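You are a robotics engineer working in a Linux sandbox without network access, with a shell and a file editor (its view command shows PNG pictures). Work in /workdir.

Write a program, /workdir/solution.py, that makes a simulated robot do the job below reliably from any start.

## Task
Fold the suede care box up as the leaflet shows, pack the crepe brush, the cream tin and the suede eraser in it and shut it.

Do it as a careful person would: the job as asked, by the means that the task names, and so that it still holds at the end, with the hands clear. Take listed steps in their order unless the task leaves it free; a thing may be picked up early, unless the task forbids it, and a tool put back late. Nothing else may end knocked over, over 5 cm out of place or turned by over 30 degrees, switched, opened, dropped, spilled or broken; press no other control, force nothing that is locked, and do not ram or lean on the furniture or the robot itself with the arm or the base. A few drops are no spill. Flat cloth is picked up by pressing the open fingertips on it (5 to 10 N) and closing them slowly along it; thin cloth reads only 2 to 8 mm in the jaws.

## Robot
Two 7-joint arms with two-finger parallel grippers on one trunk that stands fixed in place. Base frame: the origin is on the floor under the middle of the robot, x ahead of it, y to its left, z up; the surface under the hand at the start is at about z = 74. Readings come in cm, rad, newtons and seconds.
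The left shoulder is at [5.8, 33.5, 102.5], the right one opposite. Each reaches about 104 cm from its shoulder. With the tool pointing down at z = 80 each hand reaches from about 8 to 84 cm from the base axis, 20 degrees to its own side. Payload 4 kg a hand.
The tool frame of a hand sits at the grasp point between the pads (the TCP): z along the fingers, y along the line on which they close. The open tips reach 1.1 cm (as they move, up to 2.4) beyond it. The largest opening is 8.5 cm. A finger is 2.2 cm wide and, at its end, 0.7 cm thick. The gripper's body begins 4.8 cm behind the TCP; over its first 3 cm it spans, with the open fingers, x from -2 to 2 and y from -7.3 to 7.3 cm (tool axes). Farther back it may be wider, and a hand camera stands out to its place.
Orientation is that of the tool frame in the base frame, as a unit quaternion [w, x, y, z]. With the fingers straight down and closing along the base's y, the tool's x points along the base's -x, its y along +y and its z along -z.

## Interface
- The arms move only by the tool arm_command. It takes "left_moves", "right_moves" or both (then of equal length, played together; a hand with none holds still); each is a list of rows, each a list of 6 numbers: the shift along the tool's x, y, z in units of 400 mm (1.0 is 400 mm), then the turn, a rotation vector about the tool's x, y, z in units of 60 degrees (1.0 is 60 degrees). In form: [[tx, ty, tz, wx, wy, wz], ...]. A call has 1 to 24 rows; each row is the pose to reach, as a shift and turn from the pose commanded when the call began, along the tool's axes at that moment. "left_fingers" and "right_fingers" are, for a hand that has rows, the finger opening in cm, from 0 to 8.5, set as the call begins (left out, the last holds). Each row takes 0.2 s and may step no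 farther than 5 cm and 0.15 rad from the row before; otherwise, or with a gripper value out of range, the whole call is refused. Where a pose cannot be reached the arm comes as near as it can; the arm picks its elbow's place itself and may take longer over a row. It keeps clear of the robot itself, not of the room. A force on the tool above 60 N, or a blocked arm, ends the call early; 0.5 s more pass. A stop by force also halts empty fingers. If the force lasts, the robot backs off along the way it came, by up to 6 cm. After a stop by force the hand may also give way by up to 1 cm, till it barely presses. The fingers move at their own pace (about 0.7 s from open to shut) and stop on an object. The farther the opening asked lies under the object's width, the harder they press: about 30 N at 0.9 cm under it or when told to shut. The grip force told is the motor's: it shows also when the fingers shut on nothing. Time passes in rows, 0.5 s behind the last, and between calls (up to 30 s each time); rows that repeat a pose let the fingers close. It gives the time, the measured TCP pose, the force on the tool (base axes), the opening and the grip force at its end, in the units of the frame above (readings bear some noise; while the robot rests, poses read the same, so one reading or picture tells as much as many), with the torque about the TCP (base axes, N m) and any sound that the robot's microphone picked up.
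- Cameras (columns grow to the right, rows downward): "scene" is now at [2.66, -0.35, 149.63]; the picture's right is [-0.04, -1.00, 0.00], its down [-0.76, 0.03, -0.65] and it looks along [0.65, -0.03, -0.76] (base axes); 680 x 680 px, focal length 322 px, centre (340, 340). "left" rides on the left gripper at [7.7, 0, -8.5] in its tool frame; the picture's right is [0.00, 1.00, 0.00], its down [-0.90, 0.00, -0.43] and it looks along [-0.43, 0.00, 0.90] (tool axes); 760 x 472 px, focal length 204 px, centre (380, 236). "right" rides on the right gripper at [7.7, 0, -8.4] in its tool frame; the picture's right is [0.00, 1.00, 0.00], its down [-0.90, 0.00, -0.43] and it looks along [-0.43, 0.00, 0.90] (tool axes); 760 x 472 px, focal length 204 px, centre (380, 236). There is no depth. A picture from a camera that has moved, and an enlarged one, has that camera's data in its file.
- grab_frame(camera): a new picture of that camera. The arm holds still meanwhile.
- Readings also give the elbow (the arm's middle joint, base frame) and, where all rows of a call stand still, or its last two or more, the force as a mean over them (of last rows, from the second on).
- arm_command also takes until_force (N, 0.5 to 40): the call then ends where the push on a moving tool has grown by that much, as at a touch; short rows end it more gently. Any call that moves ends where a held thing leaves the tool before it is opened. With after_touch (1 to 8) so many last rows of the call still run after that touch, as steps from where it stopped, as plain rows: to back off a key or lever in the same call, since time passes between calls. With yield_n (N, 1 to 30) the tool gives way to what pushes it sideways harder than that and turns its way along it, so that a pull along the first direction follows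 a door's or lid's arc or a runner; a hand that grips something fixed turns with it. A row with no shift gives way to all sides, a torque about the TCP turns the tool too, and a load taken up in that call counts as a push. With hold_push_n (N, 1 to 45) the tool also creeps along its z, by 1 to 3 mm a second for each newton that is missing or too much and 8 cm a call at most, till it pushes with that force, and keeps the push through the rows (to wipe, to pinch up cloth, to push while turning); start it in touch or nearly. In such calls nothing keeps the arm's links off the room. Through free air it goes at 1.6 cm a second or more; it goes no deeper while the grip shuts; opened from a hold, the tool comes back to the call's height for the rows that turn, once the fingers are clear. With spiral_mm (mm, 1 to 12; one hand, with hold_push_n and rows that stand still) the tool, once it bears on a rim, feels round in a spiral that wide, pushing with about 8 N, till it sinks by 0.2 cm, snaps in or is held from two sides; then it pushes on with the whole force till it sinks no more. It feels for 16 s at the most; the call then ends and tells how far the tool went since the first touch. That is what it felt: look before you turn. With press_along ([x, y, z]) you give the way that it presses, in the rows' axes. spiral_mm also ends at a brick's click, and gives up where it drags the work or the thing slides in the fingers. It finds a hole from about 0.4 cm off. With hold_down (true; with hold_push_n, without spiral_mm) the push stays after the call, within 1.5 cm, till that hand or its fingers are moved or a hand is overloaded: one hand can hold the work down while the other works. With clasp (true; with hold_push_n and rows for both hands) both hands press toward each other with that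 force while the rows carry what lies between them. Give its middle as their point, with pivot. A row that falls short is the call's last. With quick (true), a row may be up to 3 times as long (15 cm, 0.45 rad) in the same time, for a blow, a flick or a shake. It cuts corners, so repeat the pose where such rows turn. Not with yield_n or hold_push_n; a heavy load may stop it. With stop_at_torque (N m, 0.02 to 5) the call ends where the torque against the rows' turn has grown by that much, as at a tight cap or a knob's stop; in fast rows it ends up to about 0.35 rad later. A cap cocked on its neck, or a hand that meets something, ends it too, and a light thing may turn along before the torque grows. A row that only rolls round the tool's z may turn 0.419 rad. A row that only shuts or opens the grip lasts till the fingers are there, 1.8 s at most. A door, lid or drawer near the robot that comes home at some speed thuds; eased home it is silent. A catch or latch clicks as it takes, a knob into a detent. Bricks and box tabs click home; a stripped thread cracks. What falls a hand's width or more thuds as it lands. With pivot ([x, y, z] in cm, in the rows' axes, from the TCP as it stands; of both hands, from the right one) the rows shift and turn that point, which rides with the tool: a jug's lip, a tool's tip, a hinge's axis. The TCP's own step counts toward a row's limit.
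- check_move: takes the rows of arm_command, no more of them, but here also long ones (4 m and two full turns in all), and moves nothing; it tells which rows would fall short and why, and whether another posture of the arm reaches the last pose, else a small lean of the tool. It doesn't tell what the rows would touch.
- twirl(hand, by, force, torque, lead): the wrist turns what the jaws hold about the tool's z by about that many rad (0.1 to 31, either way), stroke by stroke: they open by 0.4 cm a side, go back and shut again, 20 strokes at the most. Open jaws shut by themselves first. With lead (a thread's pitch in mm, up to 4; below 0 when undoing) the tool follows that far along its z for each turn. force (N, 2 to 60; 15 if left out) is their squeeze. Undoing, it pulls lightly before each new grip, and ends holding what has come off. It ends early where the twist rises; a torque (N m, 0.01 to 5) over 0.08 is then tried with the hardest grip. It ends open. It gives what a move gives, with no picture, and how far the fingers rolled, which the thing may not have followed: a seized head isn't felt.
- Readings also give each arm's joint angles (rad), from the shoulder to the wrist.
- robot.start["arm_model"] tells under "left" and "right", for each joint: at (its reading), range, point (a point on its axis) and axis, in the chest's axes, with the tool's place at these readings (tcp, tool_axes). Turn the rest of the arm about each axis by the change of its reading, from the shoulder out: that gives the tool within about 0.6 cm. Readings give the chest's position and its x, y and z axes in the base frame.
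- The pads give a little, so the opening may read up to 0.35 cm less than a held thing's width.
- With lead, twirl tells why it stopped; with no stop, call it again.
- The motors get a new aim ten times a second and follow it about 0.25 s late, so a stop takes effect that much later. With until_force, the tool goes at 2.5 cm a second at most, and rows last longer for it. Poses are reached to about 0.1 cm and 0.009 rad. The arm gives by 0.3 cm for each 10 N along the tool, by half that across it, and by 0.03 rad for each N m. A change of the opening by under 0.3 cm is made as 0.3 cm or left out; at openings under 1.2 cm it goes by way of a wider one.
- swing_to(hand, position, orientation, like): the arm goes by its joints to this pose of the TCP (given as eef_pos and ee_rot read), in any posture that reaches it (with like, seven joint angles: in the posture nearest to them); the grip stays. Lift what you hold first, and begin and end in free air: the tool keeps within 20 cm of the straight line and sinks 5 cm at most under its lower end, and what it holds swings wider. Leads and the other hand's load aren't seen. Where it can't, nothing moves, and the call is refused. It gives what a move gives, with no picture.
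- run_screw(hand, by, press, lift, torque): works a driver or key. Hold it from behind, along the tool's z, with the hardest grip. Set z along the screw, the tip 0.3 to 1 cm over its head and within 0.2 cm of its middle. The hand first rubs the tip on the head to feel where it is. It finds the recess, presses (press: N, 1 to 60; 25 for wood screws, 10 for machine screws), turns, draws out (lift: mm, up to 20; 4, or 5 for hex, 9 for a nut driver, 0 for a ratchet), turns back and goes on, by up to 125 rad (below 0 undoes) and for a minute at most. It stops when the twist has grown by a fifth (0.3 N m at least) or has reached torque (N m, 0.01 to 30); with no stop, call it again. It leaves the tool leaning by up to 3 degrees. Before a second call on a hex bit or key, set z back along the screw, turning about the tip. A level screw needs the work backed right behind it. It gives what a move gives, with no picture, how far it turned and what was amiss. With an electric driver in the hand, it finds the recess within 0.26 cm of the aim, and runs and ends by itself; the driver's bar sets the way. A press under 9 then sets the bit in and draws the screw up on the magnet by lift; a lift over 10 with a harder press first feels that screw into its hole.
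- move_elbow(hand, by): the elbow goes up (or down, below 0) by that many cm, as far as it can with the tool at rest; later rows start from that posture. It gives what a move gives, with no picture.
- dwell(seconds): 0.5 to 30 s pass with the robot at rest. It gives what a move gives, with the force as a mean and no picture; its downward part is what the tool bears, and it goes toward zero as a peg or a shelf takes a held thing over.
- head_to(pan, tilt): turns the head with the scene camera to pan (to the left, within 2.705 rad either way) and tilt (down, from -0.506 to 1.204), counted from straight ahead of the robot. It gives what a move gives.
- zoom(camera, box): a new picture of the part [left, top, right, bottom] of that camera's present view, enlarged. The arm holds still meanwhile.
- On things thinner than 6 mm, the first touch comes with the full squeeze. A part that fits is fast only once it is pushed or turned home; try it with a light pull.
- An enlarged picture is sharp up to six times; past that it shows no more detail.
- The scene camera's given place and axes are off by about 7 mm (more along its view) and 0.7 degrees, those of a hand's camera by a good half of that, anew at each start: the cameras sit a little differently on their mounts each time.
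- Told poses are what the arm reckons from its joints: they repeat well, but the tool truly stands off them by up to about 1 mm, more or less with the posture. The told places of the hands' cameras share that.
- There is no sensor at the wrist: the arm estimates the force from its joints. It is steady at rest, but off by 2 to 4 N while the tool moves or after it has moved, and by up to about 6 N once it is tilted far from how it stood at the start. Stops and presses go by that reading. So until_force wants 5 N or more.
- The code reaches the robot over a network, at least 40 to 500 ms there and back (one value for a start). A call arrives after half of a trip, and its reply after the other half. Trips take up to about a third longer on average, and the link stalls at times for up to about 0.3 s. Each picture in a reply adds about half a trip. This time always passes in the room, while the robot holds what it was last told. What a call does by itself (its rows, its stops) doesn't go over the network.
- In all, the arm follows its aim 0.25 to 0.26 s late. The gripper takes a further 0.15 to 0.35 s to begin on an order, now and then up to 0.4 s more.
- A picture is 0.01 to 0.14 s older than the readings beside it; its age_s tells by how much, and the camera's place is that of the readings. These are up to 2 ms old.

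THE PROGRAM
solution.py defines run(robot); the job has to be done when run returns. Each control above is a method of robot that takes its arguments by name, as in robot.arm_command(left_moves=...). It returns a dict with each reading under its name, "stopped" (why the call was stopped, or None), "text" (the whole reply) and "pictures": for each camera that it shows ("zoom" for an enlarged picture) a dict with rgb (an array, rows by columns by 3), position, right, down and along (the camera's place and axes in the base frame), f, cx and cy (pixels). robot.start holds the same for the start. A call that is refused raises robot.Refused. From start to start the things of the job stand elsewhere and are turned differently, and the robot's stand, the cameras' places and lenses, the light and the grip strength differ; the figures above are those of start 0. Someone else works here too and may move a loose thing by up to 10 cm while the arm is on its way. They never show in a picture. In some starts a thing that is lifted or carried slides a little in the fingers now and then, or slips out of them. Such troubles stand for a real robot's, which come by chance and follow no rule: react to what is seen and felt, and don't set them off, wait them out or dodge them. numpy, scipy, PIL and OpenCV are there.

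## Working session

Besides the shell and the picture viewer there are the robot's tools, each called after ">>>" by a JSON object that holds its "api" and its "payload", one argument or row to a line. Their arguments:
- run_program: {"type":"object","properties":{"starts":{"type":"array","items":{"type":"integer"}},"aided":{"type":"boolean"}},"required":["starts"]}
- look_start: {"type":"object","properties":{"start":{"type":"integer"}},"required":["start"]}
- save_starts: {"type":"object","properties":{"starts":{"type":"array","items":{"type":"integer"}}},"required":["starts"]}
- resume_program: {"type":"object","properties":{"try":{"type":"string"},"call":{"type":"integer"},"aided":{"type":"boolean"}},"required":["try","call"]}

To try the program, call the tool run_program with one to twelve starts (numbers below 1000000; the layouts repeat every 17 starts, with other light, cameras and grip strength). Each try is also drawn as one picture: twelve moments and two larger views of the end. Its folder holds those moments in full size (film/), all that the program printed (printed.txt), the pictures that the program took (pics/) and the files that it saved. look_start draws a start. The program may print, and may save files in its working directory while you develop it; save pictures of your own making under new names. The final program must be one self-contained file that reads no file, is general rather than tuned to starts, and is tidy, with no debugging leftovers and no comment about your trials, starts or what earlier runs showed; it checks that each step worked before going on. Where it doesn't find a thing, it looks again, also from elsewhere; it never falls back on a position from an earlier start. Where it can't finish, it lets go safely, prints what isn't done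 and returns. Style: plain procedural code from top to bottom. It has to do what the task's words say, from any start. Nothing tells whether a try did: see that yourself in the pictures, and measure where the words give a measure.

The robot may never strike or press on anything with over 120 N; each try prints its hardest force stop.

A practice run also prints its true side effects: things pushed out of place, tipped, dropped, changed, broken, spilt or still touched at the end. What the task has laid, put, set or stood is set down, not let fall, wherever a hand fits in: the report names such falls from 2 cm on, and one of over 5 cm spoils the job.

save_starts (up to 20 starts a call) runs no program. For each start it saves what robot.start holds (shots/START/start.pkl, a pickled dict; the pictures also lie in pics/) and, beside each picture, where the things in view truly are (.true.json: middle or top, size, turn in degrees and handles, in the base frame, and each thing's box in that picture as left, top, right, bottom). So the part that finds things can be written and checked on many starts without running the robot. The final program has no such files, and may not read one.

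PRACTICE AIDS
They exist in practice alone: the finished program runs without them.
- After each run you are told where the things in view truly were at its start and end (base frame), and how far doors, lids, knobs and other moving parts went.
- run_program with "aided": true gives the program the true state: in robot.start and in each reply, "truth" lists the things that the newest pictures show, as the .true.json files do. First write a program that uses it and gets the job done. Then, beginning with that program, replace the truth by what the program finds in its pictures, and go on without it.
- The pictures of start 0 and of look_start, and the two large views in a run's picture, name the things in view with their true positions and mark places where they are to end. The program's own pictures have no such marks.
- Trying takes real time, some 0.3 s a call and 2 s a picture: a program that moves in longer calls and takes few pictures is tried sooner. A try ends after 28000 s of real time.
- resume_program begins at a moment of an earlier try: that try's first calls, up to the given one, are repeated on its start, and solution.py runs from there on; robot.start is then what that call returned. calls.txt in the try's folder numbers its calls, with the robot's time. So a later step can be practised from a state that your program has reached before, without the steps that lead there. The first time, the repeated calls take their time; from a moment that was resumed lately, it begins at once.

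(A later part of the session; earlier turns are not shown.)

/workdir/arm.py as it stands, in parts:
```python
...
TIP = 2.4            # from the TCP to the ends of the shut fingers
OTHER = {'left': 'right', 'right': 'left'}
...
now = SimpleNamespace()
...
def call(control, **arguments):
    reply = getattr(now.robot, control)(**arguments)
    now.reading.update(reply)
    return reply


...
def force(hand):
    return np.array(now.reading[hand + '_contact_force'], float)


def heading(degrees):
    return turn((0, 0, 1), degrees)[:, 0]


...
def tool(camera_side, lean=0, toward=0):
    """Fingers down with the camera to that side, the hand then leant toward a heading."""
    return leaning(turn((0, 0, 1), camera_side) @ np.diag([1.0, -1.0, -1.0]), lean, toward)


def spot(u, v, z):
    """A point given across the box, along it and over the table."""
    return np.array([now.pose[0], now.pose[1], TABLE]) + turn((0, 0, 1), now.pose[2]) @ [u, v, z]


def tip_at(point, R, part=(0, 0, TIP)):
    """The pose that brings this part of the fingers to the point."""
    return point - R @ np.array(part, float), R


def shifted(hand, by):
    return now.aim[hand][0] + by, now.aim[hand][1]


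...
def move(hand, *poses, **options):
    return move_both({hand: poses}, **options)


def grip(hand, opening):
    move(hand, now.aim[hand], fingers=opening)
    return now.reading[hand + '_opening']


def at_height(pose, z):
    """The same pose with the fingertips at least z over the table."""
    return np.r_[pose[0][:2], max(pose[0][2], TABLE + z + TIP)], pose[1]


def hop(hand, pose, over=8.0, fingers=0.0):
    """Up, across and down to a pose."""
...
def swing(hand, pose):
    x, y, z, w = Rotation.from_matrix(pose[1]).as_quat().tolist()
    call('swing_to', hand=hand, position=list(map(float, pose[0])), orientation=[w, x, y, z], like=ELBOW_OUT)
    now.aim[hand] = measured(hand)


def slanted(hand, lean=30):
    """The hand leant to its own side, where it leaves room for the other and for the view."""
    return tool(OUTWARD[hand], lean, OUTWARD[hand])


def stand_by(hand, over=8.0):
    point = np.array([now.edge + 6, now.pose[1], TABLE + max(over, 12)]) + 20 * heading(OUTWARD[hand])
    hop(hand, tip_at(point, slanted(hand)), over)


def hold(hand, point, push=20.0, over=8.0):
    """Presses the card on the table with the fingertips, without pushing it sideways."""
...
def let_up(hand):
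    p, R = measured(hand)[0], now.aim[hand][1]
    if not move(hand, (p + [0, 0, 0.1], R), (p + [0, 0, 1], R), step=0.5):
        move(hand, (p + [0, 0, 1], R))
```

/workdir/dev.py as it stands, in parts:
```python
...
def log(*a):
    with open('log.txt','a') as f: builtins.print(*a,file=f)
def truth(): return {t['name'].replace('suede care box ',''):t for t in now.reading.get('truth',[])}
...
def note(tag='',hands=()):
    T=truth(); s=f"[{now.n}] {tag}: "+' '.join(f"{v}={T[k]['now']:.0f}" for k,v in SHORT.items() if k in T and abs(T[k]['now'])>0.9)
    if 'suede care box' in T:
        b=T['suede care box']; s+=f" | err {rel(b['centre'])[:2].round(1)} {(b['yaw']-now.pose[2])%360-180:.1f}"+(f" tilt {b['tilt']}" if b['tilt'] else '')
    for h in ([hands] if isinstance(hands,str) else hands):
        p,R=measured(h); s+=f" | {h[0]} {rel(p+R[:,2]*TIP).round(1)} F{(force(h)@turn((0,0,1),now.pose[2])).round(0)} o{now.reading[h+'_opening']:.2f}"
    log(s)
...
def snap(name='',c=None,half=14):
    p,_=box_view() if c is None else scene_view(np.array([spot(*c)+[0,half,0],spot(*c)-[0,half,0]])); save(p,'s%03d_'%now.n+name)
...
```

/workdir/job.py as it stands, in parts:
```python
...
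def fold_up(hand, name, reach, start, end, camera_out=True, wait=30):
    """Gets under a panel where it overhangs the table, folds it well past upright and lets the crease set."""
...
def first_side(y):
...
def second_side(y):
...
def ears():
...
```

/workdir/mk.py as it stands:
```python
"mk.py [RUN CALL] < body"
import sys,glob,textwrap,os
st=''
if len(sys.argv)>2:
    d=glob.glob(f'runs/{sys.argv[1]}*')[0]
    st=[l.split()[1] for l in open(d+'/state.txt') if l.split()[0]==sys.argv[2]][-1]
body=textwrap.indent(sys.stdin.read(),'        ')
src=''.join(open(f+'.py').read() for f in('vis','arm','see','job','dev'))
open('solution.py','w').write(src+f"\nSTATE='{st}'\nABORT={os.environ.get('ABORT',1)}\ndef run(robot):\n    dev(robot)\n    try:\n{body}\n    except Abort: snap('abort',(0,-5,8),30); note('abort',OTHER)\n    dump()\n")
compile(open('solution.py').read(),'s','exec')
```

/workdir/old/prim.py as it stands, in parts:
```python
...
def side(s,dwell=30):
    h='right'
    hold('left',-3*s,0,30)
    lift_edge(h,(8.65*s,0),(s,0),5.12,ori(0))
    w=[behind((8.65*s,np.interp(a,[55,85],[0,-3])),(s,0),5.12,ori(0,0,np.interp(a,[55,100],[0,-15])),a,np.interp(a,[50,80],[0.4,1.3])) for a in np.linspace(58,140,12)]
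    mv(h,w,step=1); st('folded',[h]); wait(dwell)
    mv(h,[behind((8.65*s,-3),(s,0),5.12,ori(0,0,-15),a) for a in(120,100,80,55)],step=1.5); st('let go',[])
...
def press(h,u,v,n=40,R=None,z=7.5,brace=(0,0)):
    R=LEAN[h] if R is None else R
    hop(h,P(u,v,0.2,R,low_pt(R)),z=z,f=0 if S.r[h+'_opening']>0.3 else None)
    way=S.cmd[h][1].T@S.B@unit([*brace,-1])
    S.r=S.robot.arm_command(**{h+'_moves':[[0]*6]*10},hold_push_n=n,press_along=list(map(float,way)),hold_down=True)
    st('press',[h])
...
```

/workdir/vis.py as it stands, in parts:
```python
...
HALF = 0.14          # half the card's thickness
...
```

```bash
cd /workdir && cat arm.py see.py job.py dev.py; cat last.sh sheet.py
```

```text
# ---------------------------------------------------------------- moving the hands

TIP = 2.4            # from the TCP to the ends of the shut fingers
OTHER = {'left': 'right', 'right': 'left'}
OUTWARD = {'left': 90, 'right': -90}
ELBOW_OUT = [0.0, 0.5, -0.6, 1.5, 0.2, 1.2, -1.5]

now = SimpleNamespace()


class Unfinished(Exception):
    pass


def call(control, **arguments):
    reply = getattr(now.robot, control)(**arguments)
    now.reading.update(reply)
    return reply


def measured(hand):
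    w, x, y, z = now.reading[hand + '_ee_rot']
    return np.array(now.reading[hand + '_eef_pos'], float), Rotation.from_quat([x, y, z, w]).as_matrix()


def force(hand):
    return np.array(now.reading[hand + '_contact_force'], float)


def heading(degrees):
    return turn((0, 0, 1), degrees)[:, 0]


def leaning(R, lean, toward):
    return turn(heading(toward + 90), lean) @ R


def tool(camera_side, lean=0, toward=0):
    """Fingers down with the camera to that side, the hand then leant toward a heading."""
    return leaning(turn((0, 0, 1), camera_side) @ np.diag([1.0, -1.0, -1.0]), lean, toward)


def spot(u, v, z):
    """A point given across the box, along it and over the table."""
    return np.array([now.pose[0], now.pose[1], TABLE]) + turn((0, 0, 1), now.pose[2]) @ [u, v, z]


def tip_at(point, R, part=(0, 0, TIP)):
    """The pose that brings this part of the fingers to the point."""
    return point - R @ np.array(part, float), R


def shifted(hand, by):
    return now.aim[hand][0] + by, now.aim[hand][1]


def rows_for(hand, poses):
    p0, R0 = now.aim[hand]
    return [[*(R0.T @ (p - p0) / 40), *(Rotation.from_matrix(R0.T @ R).as_rotvec() * 3 / np.pi)] for p, R in poses]


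def move_both(ways, step=3.0, fingers=None, **options):
    """Takes each hand through its poses, in step with the other. False if the robot ended it early."""
    dense = {hand: [now.aim[hand]] for hand in ways}
    for goals in zip(*ways.values()):
        legs = [(d, *d[-1], p - d[-1][0], Rotation.from_matrix(R @ d[-1][1].T).as_rotvec())
                for d, (p, R) in zip(dense.values(), goals)]
        count = 1 + int(max(max(np.linalg.norm(leg[3]) / step, np.linalg.norm(leg[4]) / 0.14) for leg in legs))
        for d, p, R, shift, twist in legs:
            d += [(p + shift * k, turn(twist, np.degrees(k)) @ R) for k in np.arange(1, count + 1) / count]
    for first in range(1, max(map(len, dense.values())), 24):
        arguments = {hand + '_moves': rows_for(hand, d[first:first + 24]) for hand, d in dense.items()}
        if fingers is not None and first == 1:
            arguments.update({hand + '_fingers': float(fingers) for hand in ways})
        reply = call('arm_command', **arguments, **options)
        if reply['stopped'] or 'out of reach' in reply['text']:
            for hand in OTHER if 'now the measured' in reply['text'] else ways:
                now.aim[hand] = measured(hand)
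            return False
        for hand, d in dense.items():
            now.aim[hand] = d[first:first + 24][-1]
    return True


def move(hand, *poses, **options):
    return move_both({hand: poses}, **options)


def grip(hand, opening):
    move(hand, now.aim[hand], fingers=opening)
    return now.reading[hand + '_opening']


def at_height(pose, z):
    """The same pose with the fingertips at least z over the table."""
    return np.r_[pose[0][:2], max(pose[0][2], TABLE + z + TIP)], pose[1]


def hop(hand, pose, over=8.0, fingers=0.0):
    """Up, across and down to a pose."""
    if abs(now.reading[hand + '_opening'] - fingers) > 0.3:
        move(hand, at_height(now.aim[hand], over))
        return move(hand, at_height(pose, over), fingers=fingers) and move(hand, pose, step=2)
    return move(hand, at_height(now.aim[hand], over), at_height(now.aim[hand], over),
                at_height(pose, over), at_height(pose, over), pose)


def swing(hand, pose):
    x, y, z, w = Rotation.from_matrix(pose[1]).as_quat().tolist()
    call('swing_to', hand=hand, position=list(map(float, pose[0])), orientation=[w, x, y, z], like=ELBOW_OUT)
    now.aim[hand] = measured(hand)


def slanted(hand, lean=30):
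    """The hand leant to its own side, where it leaves room for the other and for the view."""
    return tool(OUTWARD[hand], lean, OUTWARD[hand])


def stand_by(hand, over=8.0):
    point = np.array([now.edge + 6, now.pose[1], TABLE + max(over, 12)]) + 20 * heading(OUTWARD[hand])
    hop(hand, tip_at(point, slanted(hand)), over)


def hold(hand, point, push=20.0, over=8.0):
    """Presses the card on the table with the fingertips, without pushing it sideways."""
    R = slanted(hand)
    hop(hand, tip_at(point + [0, 0, 1.2], R, (1.1, 0, TIP)), over)
    free = force(hand)
    move(hand, shifted(hand, [0, 0, -0.92 - push / 20]), step=0.5)
    for _ in range(4):
        felt = force(hand) - free
        if abs(felt[2] - push) < 3 and np.hypot(*felt[:2]) < 3:
            break
        move(hand, shifted(hand, [*(0.05 * felt[:2]), np.clip(0.06 * (felt[2] - push), -0.8, 0.8)]), step=0.5)


def let_up(hand):
    p, R = measured(hand)[0], now.aim[hand][1]
    if not move(hand, (p + [0, 0, 0.1], R), (p + [0, 0, 1], R), step=0.5):
        move(hand, (p + [0, 0, 1], R))


# ---------------------------------------------------------------- looking

def scene_view(points):
    """An enlarged picture from the head that takes in these points, and its camera."""
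    pixels = project(camera_of(now.wide, now.scene_error), points)
    middle, half = (pixels.max(0) + pixels.min(0)) / 2, np.ptp(pixels, axis=0).max() / 2 + 10
    size = now.wide['rgb'].shape[0]
    box = np.clip(np.r_[middle - half, middle + half], 0, size - 1).astype(int).tolist()
    picture = call('zoom', camera='scene', box=box)['pictures']['zoom']
    return picture, camera_of(picture, now.scene_error)


def box_view():
    return scene_view(np.vstack(list(panel_corners(now.pose, now.folds).values())))


def survey():
    """Finds the blank, and with it how the cameras really sit, and the table's edge."""
    for hand in OTHER:
        swing(hand, (np.array([34, 0, TABLE + 26]) + 52 * heading(OUTWARD[hand]), tool(OUTWARD[hand])))
    call('head_to', pan=-0.15, tilt=0.93)
    now.wide = call('grab_frame', camera='scene')['pictures']['scene']
    now.scene_error, now.folds = np.zeros(6), {}
    now.hues = learn_hues(now.wide, camera_of(now.wide), grid(50, 82, -55, 15, 0.5))
    match, now.pose = search_blank(now.wide, camera_of(now.wide), now.hues)
    close, camera = box_view()

    middle, views = spot(0, -6, 17), []
    for side, lean, toward in ((-90, 18, 125), (0, 25, 180), (90, 18, -125)):
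        move('right', (middle + 7 * heading(toward), tool(side, lean, toward)), step=4.5)
        views.append(call('grab_frame', camera='right')['pictures']['right'])
    known = learn_hues(views[1], camera_of(views[1]), grid(-15, 18, -30, 30, 0.5) + [*middle[:2], 0])
    rims = [card_rim(view, camera_of(view), known, now.pose) for view in views]

    def hand_misses(x):
        corners = panel_corners(x[:3], {})
        return np.concatenate([outside(camera_of(view, x[3:9]), corners, rim) / per_cm - x[9]
                               for view, (rim, per_cm) in zip(views, rims)])
    now.pose = settle(hand_misses, np.r_[now.pose, np.zeros(7)], [9] * 3 + [0.4] * 6 + [0.1], (1, 0.3, 0.1))[:3]

    rim, per_cm = card_rim(close, camera, now.hues, now.pose)
    corners = panel_corners(now.pose, {})
    now.scene_error = settle(lambda x: outside(camera_of(close, x[:6]), corners, rim) / per_cm - x[6],
                             np.zeros(7), [0.4] * 6 + [0.1], (1, 0.3, 0.1))[:6]

    plane = grid(20, 70, -45, 15, 0.2, TABLE - 3)
    shown = from_above(table_and_card(now.wide, now.hues)[0], camera_of(now.wide, now.scene_error), plane) > 0.5
    now.edge = float(np.median(plane[0, (~spread(~shown, 3)).argmax(1), 0])) - 0.7


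def look(*loose):
    """Brings the box's pose up to date, and the angles of the creases named."""
    picture, camera = box_view()
    rim, per_cm = card_rim(picture, camera, now.hues, now.pose)
    rim = rim[on_level(camera, rim, TABLE)[:, 0] > now.edge + 0.5]

    def misses(x):
        return outside(camera, panel_corners(x[:3], {**now.folds, **dict(zip(loose, x[3:]))}), rim) / per_cm
    x = settle(misses, np.r_[now.pose, [now.folds[name] for name in loose]], [2, 2, 4] + [5] * len(loose), (1, 0.3, 0.1))
    now.pose = x[:3]
    now.folds.update(zip(loose, x[3:]))
    seen(picture, camera, rim, misses(x))  # DEV


# ---------------------------------------------------------------- folding

def drag(goal):
    """Slides the flat blank under the right fingertips till its floor's middle is at the goal."""
    for _ in range(4):
        way = np.r_[goal - now.pose[:2], 0]
        if np.linalg.norm(way) < 1:
            return
        hold('right', spot(0, -3, 0), 10)
        move('right', shifted('right', way * (1 + 1.1 / np.linalg.norm(way))), step=1)
        let_up('right')
        now.pose[:2] = goal
        stand_by('right')
        look()


def slide(*poses):
    """Takes the box by its left side and slides it through these poses."""
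    def grasp():
        return tip_at(spot(-8.8, -3, 1.5), tool(now.pose[2] + 90, 5, now.pose[2] + 180))
    hop('right', grasp(), fingers=3.5)
    grip('right', 0)
    note('gripped')  # DEV
    way = []
    for pose in poses:
        for now.pose in np.linspace(now.pose, pose, 9)[1:]:
            way.append(grasp())
    move('right', *way, step=1.2)
    grip('right', 3.5)
    stand_by('right')


def behind(name, reach, place, angle, lean, camera_out=True, lap=1.6):
    """The pose with the fingers' narrow face behind a panel that stands at this angle."""
    _, crease, way, _ = PANELS[name]
    a, b = np.radians([angle, max(angle, 90 - lean)])
    out = reach * np.cos(a) + HALF * np.sin(a) - lap * np.cos(b)
    up = reach * np.sin(a) + HALF * (1 - np.cos(a)) - lap * np.sin(b)
    u, v = np.array(crease) + out * np.array(way) + place * np.abs(way[::-1])
    outward = now.pose[2] + np.degrees(np.arctan2(way[1], way[0]))
    R = tool(outward if camera_out else outward + 180, lean, outward)
    return tip_at(spot(u, v, up), R, (-1.1 if camera_out else 1.1, 0, TIP))


def fold_up(hand, name, reach, start, end, camera_out=True, wait=30):
    """Gets under a panel where it overhangs the table, folds it well past upright and lets the crease set."""
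    def pose(angle, extra=0):
        return behind(name, reach + extra, np.interp(angle, [30, 90], [start, end]), angle,
                      np.interp(angle, [40, 140], [40, 15]), camera_out)
    hop(hand, pose(-4, 3))
    free = force(hand)
    move(hand, *[pose(angle) for angle in np.linspace(-7, 146, 18)], step=0.9)
    note(f'folded {(force(hand) - free).round(1)}')  # DEV
    call('dwell', seconds=wait)
    move(hand, *[pose(angle) for angle in (125, 105, 85, 60)], step=1.5)
    now.folds[name] = 80.0


def turn_ear(hand, end):
    """Pushes the front (1) or back (-1) ear on this hand's side in, well past square."""
    s = 1 if hand == 'right' else -1
    R = tool(OUTWARD[hand], 20, 1.3 * OUTWARD[hand])
    finger = np.array([(x, y * w, z) for x in (-1.1, 1.1) for y in (-1, 1) for w, z in ((0.5, 0), (1.4, -1.8))]) @ R.T

    def pose(angle):
        sin, cos = np.sin(np.radians(angle)), np.cos(np.radians(angle))
        point = spot(s * (9.0 - 4.3 * sin), end * (7.32 + 4.3 * cos), 3.4)
        normal = spot(s * cos, end * sin, 0) - spot(0, 0, 0)
        return tip_at(point + normal * (HALF - (finger @ normal).min()), R)
    hop(hand, pose(-20))
    move(hand, *[pose(angle) for angle in np.linspace(-10, 138, 14)], step=1.5)
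    note('ear')  # DEV
    call('dwell', seconds=10)
    move(hand, *[pose(angle) for angle in (115, 90, 65)], step=1.5)
    now.folds[hand + (' front ear' if end > 0 else ' back ear')] = 75.0


def first_side(y):
    drag(np.array([now.edge - 3.5 + 13.77 * np.cos(np.radians(now.pose[2])), y]))
    hold('left', spot(2, 1, 0))
    fold_up('right', 'left side', 5.12, -2, -4, camera_out=False)
    stand_by('right')
    let_up('left')
    stand_by('left')
    look('left side')


def second_side(y):
    slide([now.edge + 10, y, -50], [now.edge + 8.5, y, -110])
    look('left side')
    hold('left', spot(-1, -3, 0))
    fold_up('right', 'right side', 5.12, -7, -4)
    stand_by('right')
    look('left side', 'right side')


def ears():
    for hand in ('right', 'left'):
        if hand == 'left':
            hold('right', spot(1, -2, 0), 15)
        for end in (-1, 1):
            turn_ear(hand, end)
        stand_by(hand)
        let_up(OTHER[hand])
        stand_by(OTHER[hand])
    look('left side', 'right side')


import pickle, json, builtins
from PIL import Image
np.set_printoptions(suppress=True,precision=2,linewidth=200)
SHORT={'right side':'SL','left side':'SR','right front ear':'FEL','left front ear':'FER','right back ear':'BEL','left back ear':'BER','front wall':'FW','wall top':'WT','inner wall':'IW','back wall':'BW','lid':'Lid','lid flap':'Flap','right lid wing':'WL','left lid wing':'WR'}
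class Abort(Exception): pass
def log(*a):
    with open('log.txt','a') as f: builtins.print(*a,file=f)
def truth(): return {t['name'].replace('suede care box ',''):t for t in now.reading.get('truth',[])}
def rel(p): return (np.array(p)-spot(0,0,0))@turn((0,0,1),now.pose[2])
def note(tag='',hands=()):
    T=truth(); s=f"[{now.n}] {tag}: "+' '.join(f"{v}={T[k]['now']:.0f}" for k,v in SHORT.items() if k in T and abs(T[k]['now'])>0.9)
    if 'suede care box' in T:
        b=T['suede care box']; s+=f" | err {rel(b['centre'])[:2].round(1)} {(b['yaw']-now.pose[2])%360-180:.1f}"+(f" tilt {b['tilt']}" if b['tilt'] else '')
    for h in ([hands] if isinstance(hands,str) else hands):
        p,R=measured(h); s+=f" | {h[0]} {rel(p+R[:,2]*TIP).round(1)} F{(force(h)@turn((0,0,1),now.pose[2])).round(0)} o{now.reading[h+'_opening']:.2f}"
    log(s)
def save(p,name):
    Image.fromarray(np.asarray(p['rgb']).astype(np.uint8)).save(name+'.png')
    json.dump({k:(np.asarray(v).tolist()) for k,v in p.items() if k!='rgb'},open(name+'.json','w'))
def snap(name='',c=None,half=14):
    p,_=box_view() if c is None else scene_view(np.array([spot(*c)+[0,half,0],spot(*c)-[0,half,0]])); save(p,'s%03d_'%now.n+name)
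def hsnap(h): save(call('grab_frame',camera=h)['pictures'][h],'s%03d_'%now.n+h)
def seen(picture,camera,rim,m):
    save(picture,'raw%03d'%now.n); im=np.ascontiguousarray(picture['rgb']).astype(np.uint8)
    for pts in panel_corners(now.pose,now.folds).values(): cv2.polylines(im,[cv2.convexHull((project(camera,pts)*8).astype(np.int32))],True,(0,255,255),1,cv2.LINE_AA,3)
    for q,e in zip(rim,m):
        if abs(e)>.2: cv2.circle(im,tuple(map(int,q)),1,(255,0,0),-1)
    Image.fromarray(im).save('s%03d_look.png'%now.n)
    note(f"look {now.pose} {(abs(m)<.2).sum()}/{len(m)} "+' '.join(f"{''.join(w[0] for w in k.split()) if ' ' in k else k}={v:.0f}" for k,v in now.folds.items() if v!=round(v)))
def dump():
    d={k:v for k,v in vars(now).items() if k not in('robot','reading','wide')}
    d['reading']={k:v for k,v in now.reading.items() if k not in('pictures','text','arm_model')}
    if hasattr(now,'wide'): d['wide']={**now.wide,'rgb':np.zeros((680,0))}
    with open('state.txt','a') as f: f.write(f'{now.n} '+pickle.dumps(d).hex()+'\n')
plain_call=call
def call(control,**kw):
    dump(); now.n+=1; r=plain_call(control,**kw)
    for l in r['text'].split('\n'):
        if l and not l.startswith(('stops so','clock','left_','right_','chest','head pan','left joints allow','right joints allow')) and control not in('zoom','grab_frame'): log(f'   <{now.n}>',l[:200])
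    if ABORT and (r.get('stopped') and ('blocked' in r['text'] or 'passed its limit' in r['text']) or 'out of reach' in r['text']): raise Abort
    return r
def dev(robot):
    now.robot=robot; now.reading=dict(robot.start); now.n=0; now.aim={h:measured(h) for h in OTHER}
    if STATE: vars(now).update(pickle.loads(bytes.fromhex(STATE)))
d=$(ls -d /workdir/runs/* | tail -1); cat $d/log.txt; tail -5 $d/printed.txt
import sys,glob,os
from PIL import Image,ImageDraw
runs=sorted(glob.glob('runs/*'))
d=runs[-1] if len(sys.argv)<2 or sys.argv[1]=='-' else [r for r in runs if os.path.basename(r).startswith(sys.argv[1])][0]
pat=sys.argv[2] if len(sys.argv)>2 else 's[0-9]*'
w=int(sys.argv[3]) if len(sys.argv)>3 else 400
fs=sorted(sum([glob.glob(f'{d}/{p}.png') for p in pat.split(',')],[]))
nc=min(len(fs),max(1,1600//w)); nr=(len(fs)+nc-1)//nc
ims=[Image.open(f).convert('RGB') for f in fs]; h=max(i.height*w//i.width for i in ims)
W=Image.new('RGB',(nc*w,nr*h))
for i,(f,im) in enumerate(zip(fs,ims)):
    im=im.resize((w,im.height*w//im.width),Image.LANCZOS); ImageDraw.Draw(im).text((3,3),os.path.basename(f)[:-4],fill=(255,255,0)); W.paste(im,(i%nc*w,i//nc*h))
W.save('v/a.png'); print(d,len(fs))
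```

View /workdir/start0/pics/000_scene.png

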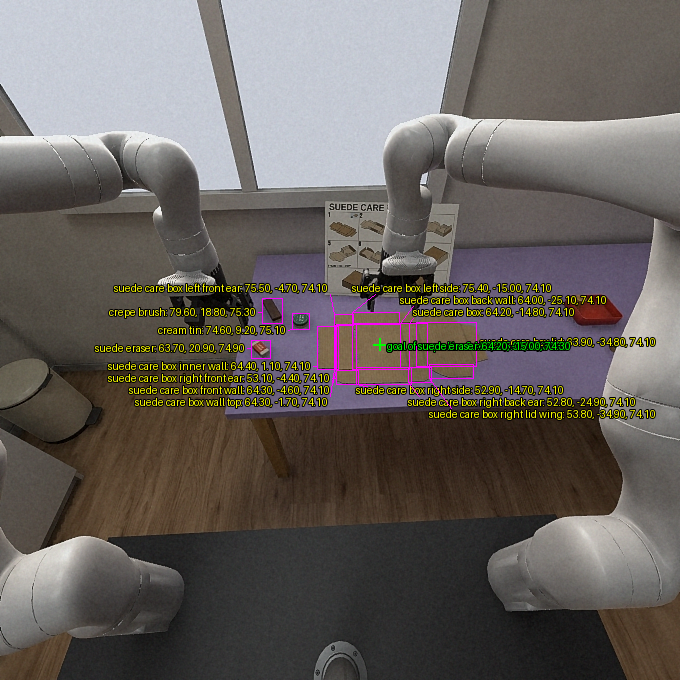

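```bash
cd /workdir && sh last.sh; ls runs | tail -8; ls runs/026_start2; cat runs/026_start2/calls.txt | cut -c1-150
```

```text
[11] survey 43.30 [ 0.18  0.57 -0.4   0.12  0.21 -0.54]:  | err [0.1 0.1] -0.0
   <13> right hand out of reach, approached as far as the arm can: row 19 (row 19: joint 6, 7 at its end (1 is at the shoulder); short by 0.4 cm and 0.087 rad)
[14] abort:  | err [0.1 0.1] -0.0 | l [-26.5  66.7  23.6] F[ 2. -2. -0.] o8.53 | r [-12.1 -17.4  15.3] F[ 1. -1.  1.] o0.00
025_start3
025_start4
025_start5
025_start6
025_start7
025_start8
025_start9
026_start2
calls.txt
film
film.png
log.txt
pics
printed.txt
s014_abort.json
s014_abort.png
solution.py
state.txt
1 6.0 s swing_to
2 16.5 s swing_to
3 17.8 s head_to
4 17.8 s grab_frame
5 18.1 s zoom
6 21.7 s arm_command
7 21.8 s grab_frame
8 25.6 s arm_command
9 25.7 s grab_frame
10 28.7 s arm_command
11 28.8 s grab_frame
12 30.8 s arm_command
13 35.8 s arm_command
14 35.9 s zoom
```

```bash
cd /workdir && python3 - <<'E'
s=open('arm.py').read()
old=s[s.index('def hop('):s.index('def swing(')]
new='''def hop(hand, pose, over=8.0, fingers=0.0):
    """Up, across and down to a pose; on a long turn the hand's camera goes round by the far side."""
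    start, end = at_height(now.aim[hand], over), at_height(pose, over)
    sides = [np.degrees(np.arctan2(R[1, 0], R[0, 0])) for _, R in (start, end)]
    across = [((start[0] + end[0]) / 2, tool(np.mean(sides)))] * int(np.ptp(sides) > 150) + [end, end]
    if abs(now.reading[hand + '_opening'] - fingers) > 0.3:
        return move(hand, start) and move(hand, *across, fingers=fingers) and move(hand, pose, step=2)
    return move(hand, start, start, *across, pose)


'''
open('arm.py','w').write(s.replace(old,new))
E
python3 mk.py 026 11 <<'E'
stand_by('right',15); stand_by('left',15); first_side(-19); note('first'); second_side(-19); note('second'); ears(); note('ears'); snap('end')
log([ (k,t) for k,t in truth().items() if 'goal' in k or k=='suede care box'])
E
```

```text
(no output)
```

>>> {"api": "resume_program", "payload": {
  "try": "026_start2",
  "call": 11,
  "aided": true
}}

```text
start 2: the program ran to its end; ended at 68 s after 20 calls; force stops 0; side effects: care box is still touched; picture: runs/027_start2/film.png
truly, at the start (base frame, cm): suede care box middle [63.0, -13.6, 74.1], turned -178.0 degrees; crepe brush middle [66.3, 24.7, 75.3], turned -1.0 degrees; suede care box inside top [63.0, -13.8, 74.3], turned -178.0 degrees; cream tin middle [63.1, 11.5, 75.1], turned 102.0 degrees; suede eraser middle [53.3, 9.9, 74.9], turned 9.0 degrees; suede care box right back ear middle [52.1, -24.1, 74.1], turned to 0.0 degrees (shut 90.0, open 0.0); suede care box right side middle [51.8, -14.0, 74.1], turned to -0.0 degrees (shut 90.0, open 0.0); suede care box right lid wing middle [53.4, -34.2, 74.1], turned to 0.0 degrees (shut 90.0, open 0.0); suede care box back wall middle [63.3, -23.9, 74.1], turned to -0.0 degrees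 (shut 90.0, open 0.0); suede care box right front ear middle [51.5, -3.7, 74.1], turned to -0.0 degrees (shut 90.0, open 0.0); suede care box lid middle [63.6, -33.6, 74.1], turned to 0.0 degrees (shut 90.0, open 0.0); suede care box front wall middle [62.7, -3.4, 74.1], turned to -0.0 degrees (shut 90.0, open 0.0); suede care box wall top middle [62.6, -0.5, 74.1], turned to -0.0 degrees (shut 90.0, open 0.0); suede care box left back ear middle [74.5, -23.5, 74.1], turned to 0.0 degrees (shut 90.0, open 0.0); suede care box lid flap middle [63.8, -42.8, 74.1], turned to 0.0 degrees (shut 90.0, open 0.0); suede care box left side middle [74.2, -13.3, 74.1], turned to -0.0 degrees (shut 90.0, open 0.0)
truly, at the end (base frame, cm): suede care box middle [54.2, -18.6, 74.1], turned -177.0 degrees; crepe brush middle [66.3, 24.7, 75.3], turned -1.0 degrees; suede care box inside top [54.3, -18.8, 74.3], turned -177.0 degrees; cream tin middle [63.1, 11.5, 75.1], turned 102.0 degrees; suede eraser middle [53.3, 9.9, 74.9], turned 9.0 degrees; suede care box front wall middle [53.7, -8.4, 74.2], turned to 0.0 degrees (shut 90.0, open 0.0); suede care box left side middle [65.4, -17.9, 74.2], turned to 0.1 degrees (shut 90.0, open 0.0); suede care box back wall middle [54.8, -28.8, 74.1], turned to 0.0 degrees (shut 90.0, open 0.0); suede care box right back ear middle [43.6, -29.4, 74.2], turned to 0.0 degrees (shut 90.0, open 0.0); suede care box wall top middle [53.5, -5.5, 74.2], turned to -0.0 degrees (shut 90.0, open 0.0); suede care box left front ear middle [64.9, -7.7, 74.2], turned to 0.0 degrees (shut 90.0, open 0.0); suede care box right side middle [43.0, -19.2, 74.2], turned to 0.0 degrees (shut 90.0, open 0.0); suede care box left back ear middle [66.0,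 -28.1, 74.2], turned to 0.0 degrees (shut 90.0, open 0.0); suede care box inner wall middle [53.3, -2.6, 74.2], turned to -0.0 degrees (shut 90.0, open 0.0); suede care box right front ear middle [42.5, -9.0, 74.2], turned to 0.0 degrees (shut 90.0, open 0.0); suede care box right lid wing middle [45.3, -39.4, 74.2], turned to 0.0 degrees (shut 90.0, open 0.0)
truly, parts that move: suede care box right back ear turns from 90 (shut) to 0 (open) degrees: 0 at the start, 0 to 0 on the way, 0 at the end; suede care box right side turns from 90 (shut) to 0 (open) degrees: -0 at the start, -0 to -0 on the way, 0 at the end; suede care box right lid wing turns from 90 (shut) to 0 (open) degrees: 0 at the start, 0 to 0 on the way, 0 at the end; suede care box back wall turns from 90 (shut) to 0 (open) degrees: -0 at the start, -0 to -0 on the way, 0 at the end; suede care box right front ear turns from 90 (shut) to 0 (open) degrees: -0 at the start, -0 to -0 on the way, 0 at the end; suede care box lid turns from 90 (shut) to 0 (open) degrees: 0 at the start, 0 to 0 on the way, -0 at the end; suede care box front wall turns from 90 (shut) to 0 (open) degrees: -0 at the start, -0 to -0 on the way, 0 at the end; suede care box wall top turns from 90 (shut) to 0 (open) degrees: -0 at the start, -0 to -0 on the way, -0 at the end
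```

```bash
cd /workdir && sh last.sh; python3 sheet.py - 's[0-9]*' 500
```

```text
[25] look [ 54.16 -18.57   3.52] 402/414 :  | err [0.  0.1] -0.5
   <30> right hand out of reach, approached as far as the arm can: row 13 (row 13: joint 4 at its end (1 is at the shoulder); short by 0.9 cm and 0.07 rad)
[31] abort:  | err [ 0. -0.] -0.5 | l [ 1.9 -0.1  0.8] F[-2. -1. 18.] o0.00 | r [-13.8  -6.8   9.3] F[ 2. -1.  0.] o0.00
runs/027_start2 2
```

```bash
cd /workdir && python3 - <<'E'
s=open('job.py').read()
s=s.replace("""    hold('left', spot(2, 1, 0))
    fold_up('right', 'left side', 5.12, -2, -4, camera_out=False)
    stand_by('right')
    let_up('left')
    stand_by('left')
""","""    hold('right', spot(1, -2, 0))
    fold_up('left', 'left side', 5.12, 2, 4, camera_out=False)
    stand_by('left')
    let_up('right')
    stand_by('right')
""")
s=s.replace("""                      np.interp(angle, [40, 140], [40, 15]), camera_out)""","""                      np.interp(angle, [40, 140], [32, 15]), camera_out, np.interp(angle, [10, 60], [2.6, 1.6]))""")
open('job.py','w').write(s)
E
python3 mk.py 026 11 <<'E'
stand_by('right',15); stand_by('left',15); first_side(-19); note('first'); second_side(-19); note('second'); ears(); note('ears'); snap('end')
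E
```

```text
(no output)
```

>>> {"api": "resume_program", "payload": {
  "try": "026_start2",
  "call": 11,
  "aided": true
}}

```text
start 2: the program ran to its end; ended at 287 s after 75 calls; force stops 0; side effects: none; picture: runs/028_start2/film.png
truly, at the start (base frame, cm): suede care box middle [63.0, -13.6, 74.1], turned -178.0 degrees; crepe brush middle [66.3, 24.7, 75.3], turned -1.0 degrees; suede care box inside top [63.0, -13.8, 74.3], turned -178.0 degrees; cream tin middle [63.1, 11.5, 75.1], turned 102.0 degrees; suede eraser middle [53.3, 9.9, 74.9], turned 9.0 degrees; suede care box right back ear middle [52.1, -24.1, 74.1], turned to 0.0 degrees (shut 90.0, open 0.0); suede care box right side middle [51.8, -14.0, 74.1], turned to -0.0 degrees (shut 90.0, open 0.0); suede care box right lid wing middle [53.4, -34.2, 74.1], turned to 0.0 degrees (shut 90.0, open 0.0); suede care box back wall middle [63.3, -23.9, 74.1], turned to -0.0 degrees (shut 90.0, open 0.0); suede care box right front ear middle [51.5, -3.7, 74.1], turned to -0.0 degrees (shut 90.0, open 0.0); suede care box lid middle [63.6, -33.6, 74.1], turned to 0.0 degrees (shut 90.0, open 0.0); suede care box front wall middle [62.7, -3.4, 74.1], turned to -0.0 degrees (shut 90.0, open 0.0); suede care box wall top middle [62.6, -0.5, 74.1], turned to -0.0 degrees (shut 90.0, open 0.0); suede care box left back ear middle [74.5, -23.5, 74.1], turned to 0.0 degrees (shut 90.0, open 0.0); suede care box lid flap middle [63.8, -42.8, 74.1], turned to 0.0 degrees (shut 90.0, open 0.0); suede care box left side middle [74.2, -13.3, 74.1], turned to -0.0 degrees (shut 90.0, open 0.0)
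truly, at the end (base frame, cm): suede care box middle [52.0, -19.1, 74.2], turned 67.0 degrees; crepe brush middle [66.3, 24.7, 75.3], turned -1.0 degrees; suede care box inside top [51.9, -19.0, 74.3], turned 67.0 degrees; cream tin middle [63.1, 11.5, 75.1], turned 102.0 degrees; suede eraser middle [53.3, 9.9, 74.9], turned 9.0 degrees; suede care box right back ear middle [46.9, -9.5, 77.3], turned to 66.6 degrees (shut 90.0, open 0.0); suede care box left side middle [48.4, -27.6, 76.6], turned to 76.6 degrees (shut 90.0, open 0.0); suede care box left front ear middle [56.7, -28.1, 77.3], turned to 79.8 degrees (shut 90.0, open 0.0); suede care box right side middle [55.7, -10.5, 76.6], turned to 75.1 degrees (shut 90.0, open 0.0); suede care box right lid wing middle [37.4, -1.7, 74.1], turned to 0.1 degrees (shut 90.0, open 0.0); suede care box left back ear middle [42.2, -21.9, 77.3], turned to 78.7 degrees (shut 90.0, open 0.0); suede care box back wall middle [42.6, -15.0, 74.2], turned to 0.1 degrees (shut 90.0, open 0.0); suede care box right front ear middle [61.9, -16.2, 77.4], turned to 76.7 degrees (shut 90.0, open 0.0); suede care box lid middle [33.7, -11.2, 74.1], turned to -0.4 degrees (shut 90.0, open 0.0); suede care box front wall middle [61.4, -23.1, 74.2], turned to 0.0 degrees (shut 90.0, open 0.0); suede care box wall top middle [64.1, -24.2, 74.2], turned to 0.3 degrees (shut 90.0, open 0.0)
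truly, parts that move: suede care box right back ear turns from 90 (shut) to 0 (open) degrees: 0 at the start, -1.3 to 115.4 on the way, 66.6 at the end; suede care box right side turns from 90 (shut) to 0 (open) degrees: -0 at the start, -0 to 134.9 on the way, 75.1 at the end; suede care box right lid wing turns from 90 (shut) to 0 (open) degrees: 0 at the start, 0 to 0.1 on the way, 0.1 at the end; suede care box back wall turns from 90 (shut) to 0 (open) degrees: -0 at the start, -0 to 0.4 on the way, 0.1 at the end; suede care box right front ear turns from 90 (shut) to 0 (open) degrees: -0 at the start, -1.3 to 132.1 on the way, 76.7 at the end; suede care box lid turns from 90 (shut) to 0 (open) degrees: 0 at the start, -0.5 to 0 on the way, -0.4 at the end; suede care box front wall turns from 90 (shut) to 0 (open) degrees: -0 at the start, -0 to 0.2 on the way, 0 at the end; suede care box wall top turns from 90 (shut) to 0 (open) degrees: -0 at the start, -0 to 0.3 on the way, 0.3 at the end
```

```bash
cd /workdir && sh last.sh; python3 sheet.py - 's[0-9]*' 500
```

```text
[25] look [ 54.09 -18.61   3.52] 407/413 :  | err [0. 0.] -0.5
[31] folded [-2.8 -0.9  3.6]: SL=134 | err [0.1 0.1] -1.5
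[37] look [ 54.18 -18.56   2.69] 426/435 ls=78: FEL=-1 BEL=-1 | err [0.  0.1] -0.7
[37] first: FEL=-1 BEL=-1 | err [0.  0.1] -0.7
[42] gripped: SL=85 FEL=-1 BEL=-1 | err [0.  0.1] -0.7
[48] look [  52.13  -19.13 -110.05] 400/401 ls=81: SL=80 FEL=-1 BEL=-1 | err [-0. -0.] 0.0
[55] folded [-4.6 -6.3  5.7]: SL=80 SR=139 FEL=-1 FER=-6 BEL=-1 BER=-6 | err [0.  0.2] 0.0
[59] look [  52.34  -19.16 -110.18] 334/364 ls=82 rs=83: SL=80 SR=84 FEL=-1 BEL=-1 | err [ 0.1 -0. ] 0.2
[59] second: SL=80 SR=84 FEL=-1 BEL=-1 | err [ 0.1 -0. ] 0.2
[61] ear: SL=80 SR=80 FEL=-1 BEL=-1 BER=137 | err [-0.6  0.8] -3.8
[65] ear: SL=80 SR=82 FEL=-1 FER=138 BEL=-1 BER=79 | err [-0.4  0.8] -3.8
[75] ear: SL=84 SR=77 FEL=-1 FER=80 BEL=115 BER=79 | err [-0.2  0.5] -3.8
[79] ear: SL=77 SR=77 FEL=132 FER=80 BEL=67 BER=79 | err [ 0.1 -0.4] -2.8
[85] look [  52.    -19.14 -112.97] 338/363 ls=76 rs=77: SL=75 SR=77 FEL=77 FER=80 BEL=67 BER=79 | err [-0. -0.] -0.0
[85] ears: SL=75 SR=77 FEL=77 FER=80 BEL=67 BER=79 | err [-0. -0.] -0.0
runs/028_start2 6
```

View /workdir/v/a.png

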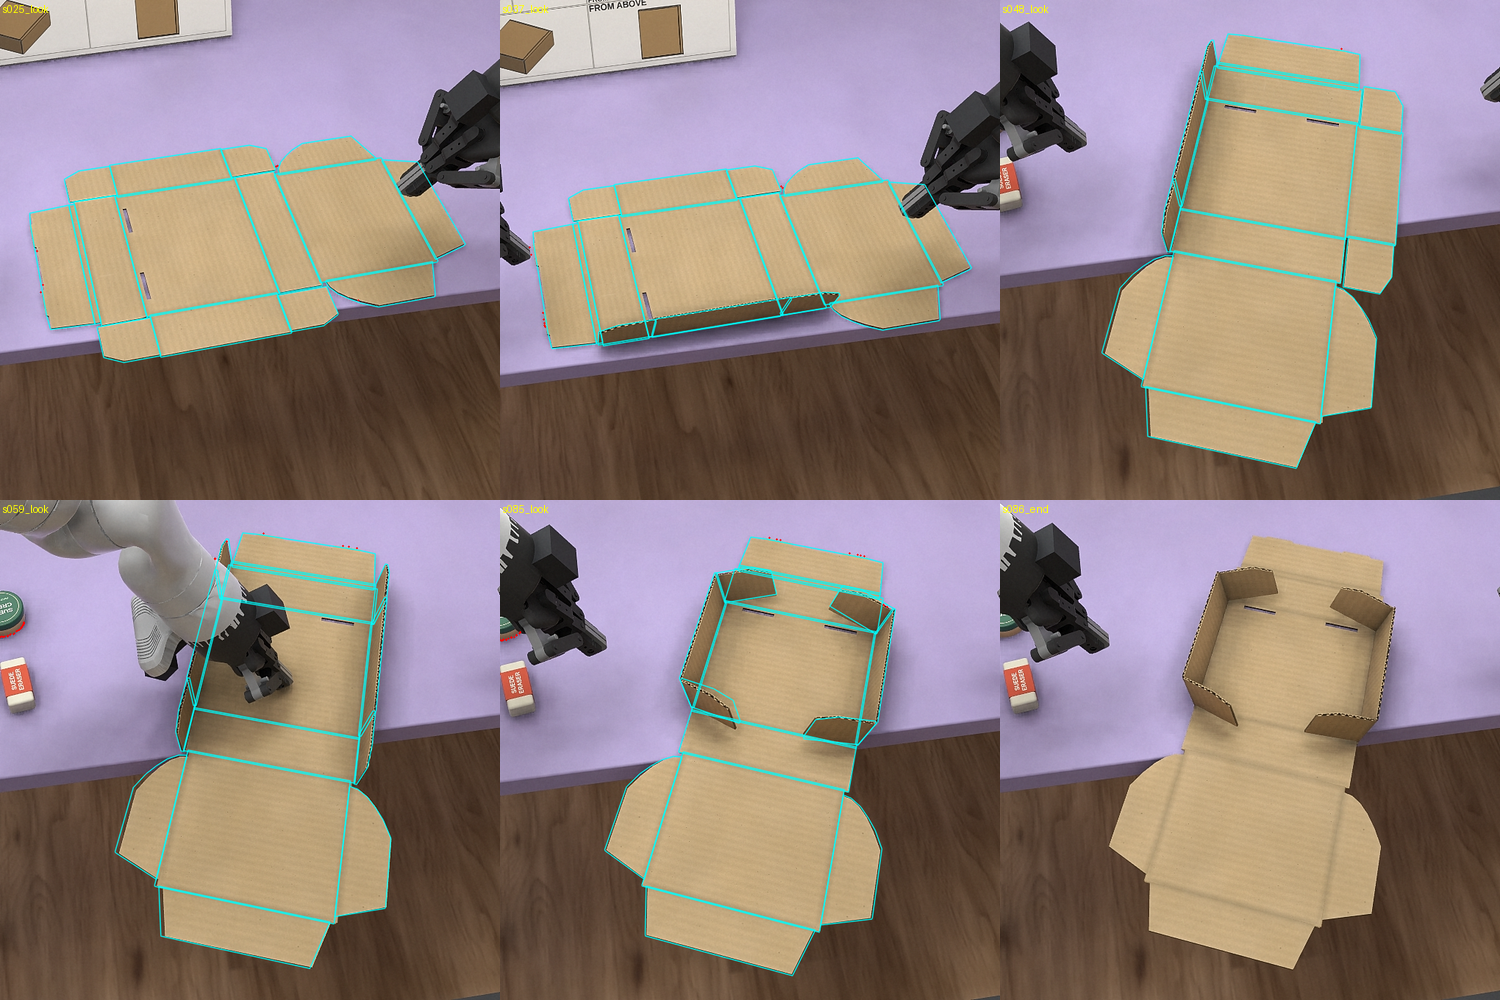

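```bash
cd /workdir && ls old; grep -l "FW=" runs/0[01]*/log.txt runs/02[0-4]*/log.txt | head -20; for f in $(grep -l "FW=[1-9][0-9]" runs/0[01]*/log.txt runs/02[0-4]*/log.txt | tail -2); do echo $f; grep "FW=" $f | cut -c1-200 | head -24; done
```

```text
lib.py
prim.py
```

```bash
cd /workdir && for f in $(grep -l "FW=[1-9][0-9]" runs/0[01]*/printed.txt runs/02[0-4]*/printed.txt | tail -2); do echo $f; grep "FW=" $f | cut -c1-170 | head -16; sed -n '/^def run/,$p' $(dirname $f)/solution.py | head -30; done
```

```text
(no output)
```

```bash
cd /workdir && python3 - <<'E'
s=open('arm.py').read()
old=s[s.index('def hold('):s.index('def let_up(')]
new='''def press(hand, pose, push, over=8.0):
    """Presses down with the fingertips about where this pose has them, without pushing sideways."""
    hop(hand, (pose[0] + [0, 0, 1.2], pose[1]), over)
    free = force(hand)
    move(hand, shifted(hand, [0, 0, -1.2 - push / 20]), step=0.5)
    for _ in range(4):
        felt = force(hand) - free
        if abs(felt[2] - push) < 3 and np.hypot(*felt[:2]) < 3:
            break
        move(hand, shifted(hand, [*(0.05 * felt[:2]), np.clip(0.06 * (felt[2] - push), -0.8, 0.8)]), step=0.5)


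def hold(hand, u, v, push=20.0, over=8.0):
    press(hand, tip_at(spot(u, v, 2 * HALF), slanted(hand), (1.1, 0, TIP)), push, over)


'''
open('arm.py','w').write(s.replace(old,new))
s=open('job.py').read()
import re
s=re.sub(r"hold\(('\w+'), spot\(([^,]+), ([^,]+), 0\)",r"hold(\1, \2, \3",s)
s+='''

def raise_front():
    """Lifts the front wall by its outer edge, which a fingertip presses toward the crease, and stands it up."""
    R = tool(now.pose[2] + 90)

    def pose(angle, reach, lap):
        a = np.radians(angle)
        return tip_at(spot(0, 7.67 + reach * np.cos(a), reach * np.sin(a) - lap), R, (-1.1, 0, TIP))
    press('right', pose(0, 11.3, 0), 4)
    note('touch', 'right')  # DEV
    move('right', shifted('right', -1.6 * heading(now.pose[2] + 90)), step=0.4)
    note('preload', OTHER)  # DEV
    move('right', *[pose(angle, 9.7, 0) for angle in (2, 6, 12, 20)], step=0.6)
    note('20', OTHER)  # DEV
    move('right', pose(30, 9.7, 0), pose(45, 10.2, 1), pose(60, 10.6, 2), step=1)
    note('60', OTHER)  # DEV
    move('right', pose(75, 10.6, 2), pose(90, 10.6, 2), pose(100, 10.6, 2), step=1)
    note('100', OTHER); snap('fw', (0, 5, 4))  # DEV
    call('dwell', seconds=15)
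    move('right', pose(80, 10.6, 2), pose(55, 12.5, 2), step=1.5)
    note('released')  # DEV


def roll_front():
    """One finger rolls the inner wall over and down while the other keeps the front wall up; a pinch seats the tabs."""
    def pose(v, z, lean, opening=4.4):
        return tip_at(spot(0.5, v, z), tool(now.pose[2], lean, now.pose[2] + 90), (0, opening / 2, TIP - 0.2))
    hop('right', pose(15, 7.0, 0), 11, fingers=4.4)
    move('right', pose(9.5, 8.8, 0), pose(7.5, 8.8, 5), step=1)
    note('a', OTHER)  # DEV
    move('right', pose(5.5, 7.7, 12), pose(4.3, 6.3, 18), pose(3.9, 5.2, 18), step=0.8)
    note('b', OTHER); snap('b', (0, 5, 4))  # DEV
    move('right', pose(3.7, 3.5, 12), pose(3.5, 1.4, 0), step=0.6)
    note('c', OTHER); snap('c', (0, 5, 4))  # DEV
    for opening in (3.4, 2.4, 1.5, 0.5):
        move('right', pose(7.9 - max(opening, 1.1), 1.2, 0, max(opening, 1.1)), fingers=opening, step=0.15)
        note('pinch', OTHER)  # DEV
    grip('right', 2.5)
    note('open', OTHER)  # DEV
'''
open('job.py','w').write(s)
E
python3 mk.py 028 86 <<'E'
hold('left',-3,-3,24); raise_front(); stand_by('right',12); snap('rel',(0,5,4)); roll_front(); stand_by('right'); snap('end',(0,5,4))
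E
```

```text
(no output)
```

>>> {"api": "resume_program", "payload": {
  "try": "028_start2",
  "call": 86,
  "aided": true
}}

```text
start 2: the program ran to its end; ended at 356 s after 33 calls; force stops 0; side effects: care box is still touched; picture: runs/029_start2/film.png
truly, at the start (base frame, cm): suede care box middle [63.0, -13.6, 74.1], turned -178.0 degrees; crepe brush middle [66.3, 24.7, 75.3], turned -1.0 degrees; suede care box inside top [63.0, -13.8, 74.3], turned -178.0 degrees; cream tin middle [63.1, 11.5, 75.1], turned 102.0 degrees; suede eraser middle [53.3, 9.9, 74.9], turned 9.0 degrees; suede care box right back ear middle [52.1, -24.1, 74.1], turned to 0.0 degrees (shut 90.0, open 0.0); suede care box right side middle [51.8, -14.0, 74.1], turned to -0.0 degrees (shut 90.0, open 0.0); suede care box right lid wing middle [53.4, -34.2, 74.1], turned to 0.0 degrees (shut 90.0, open 0.0); suede care box back wall middle [63.3, -23.9, 74.1], turned to -0.0 degrees (shut 90.0, open 0.0); suede care box right front ear middle [51.5, -3.7, 74.1], turned to -0.0 degrees (shut 90.0, open 0.0); suede care box lid middle [63.6, -33.6, 74.1], turned to 0.0 degrees (shut 90.0, open 0.0); suede care box front wall middle [62.7, -3.4, 74.1], turned to -0.0 degrees (shut 90.0, open 0.0); suede care box wall top middle [62.6, -0.5, 74.1], turned to -0.0 degrees (shut 90.0, open 0.0); suede care box left back ear middle [74.5, -23.5, 74.1], turned to 0.0 degrees (shut 90.0, open 0.0); suede care box lid flap middle [63.8, -42.8, 74.1], turned to 0.0 degrees (shut 90.0, open 0.0); suede care box left side middle [74.2, -13.3, 74.1], turned to -0.0 degrees (shut 90.0, open 0.0)
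truly, at the end (base frame, cm): suede care box middle [52.1, -19.3, 74.1], turned 67.0 degrees; crepe brush middle [66.3, 24.7, 75.3], turned -1.0 degrees; suede care box inside top [51.9, -19.2, 74.3], turned 67.0 degrees; cream tin middle [63.1, 11.5, 75.1], turned 102.0 degrees; suede eraser middle [53.3, 9.9, 74.9], turned 9.0 degrees; suede care box right back ear middle [46.6, -10.4, 76.8], turned to 66.6 degrees (shut 90.0, open 0.0); suede care box right side middle [55.5, -11.2, 76.7], turned to 88.4 degrees (shut 90.0, open 0.0); suede care box back wall middle [42.6, -15.3, 74.2], turned to 0.1 degrees (shut 90.0, open 0.0); suede care box left back ear middle [42.5, -21.7, 76.8], turned to 78.7 degrees (shut 90.0, open 0.0); suede care box inner wall middle [58.5, -22.0, 77.0], turned to 107.9 degrees (shut 90.0, open 0.0); suede care box right front ear middle [61.1, -16.8, 76.8], turned to 89.6 degrees (shut 90.0, open 0.0); suede care box wall top middle [58.8, -22.1, 79.4], turned to 70.8 degrees (shut 90.0, open 0.0); suede care box front wall middle [59.1, -22.3, 76.7], turned to 89.8 degrees (shut 90.0, open 0.0); suede care box left side middle [48.7, -27.3, 76.7], turned to 88.4 degrees (shut 90.0, open 0.0); suede care box left front ear middle [56.6, -27.5, 76.8], turned to 89.6 degrees (shut 90.0, open 0.0); suede care box lid middle [33.7, -11.6, 74.1], turned to -0.6 degrees (shut 90.0, open 0.0)
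truly, parts that move: suede care box right back ear turns from 90 (shut) to 0 (open) degrees: 0 at the start, -1.3 to 115.4 on the way, 66.6 at the end; suede care box right side turns from 90 (shut) to 0 (open) degrees: -0 at the start, -0 to 134.9 on the way, 88.4 at the end; suede care box right lid wing turns from 90 (shut) to 0 (open) degrees: 0 at the start, 0 to 0.1 on the way, 0.1 at the end; suede care box back wall turns from 90 (shut) to 0 (open) degrees: -0 at the start, -0 to 0.7 on the way, 0.1 at the end; suede care box right front ear turns from 90 (shut) to 0 (open) degrees: -0 at the start, -1.3 to 132.1 on the way, 89.6 at the end; suede care box lid turns from 90 (shut) to 0 (open) degrees: 0 at the start, -0.6 to 0 on the way, -0.6 at the end; suede care box front wall turns from 90 (shut) to 0 (open) degrees: -0 at the start, -0 to 90 on the way, 89.8 at the end; suede care box wall top turns from 90 (shut) to 0 (open) degrees: -0 at the start, -0 to 84.3 on the way, 70.8 at the end
```

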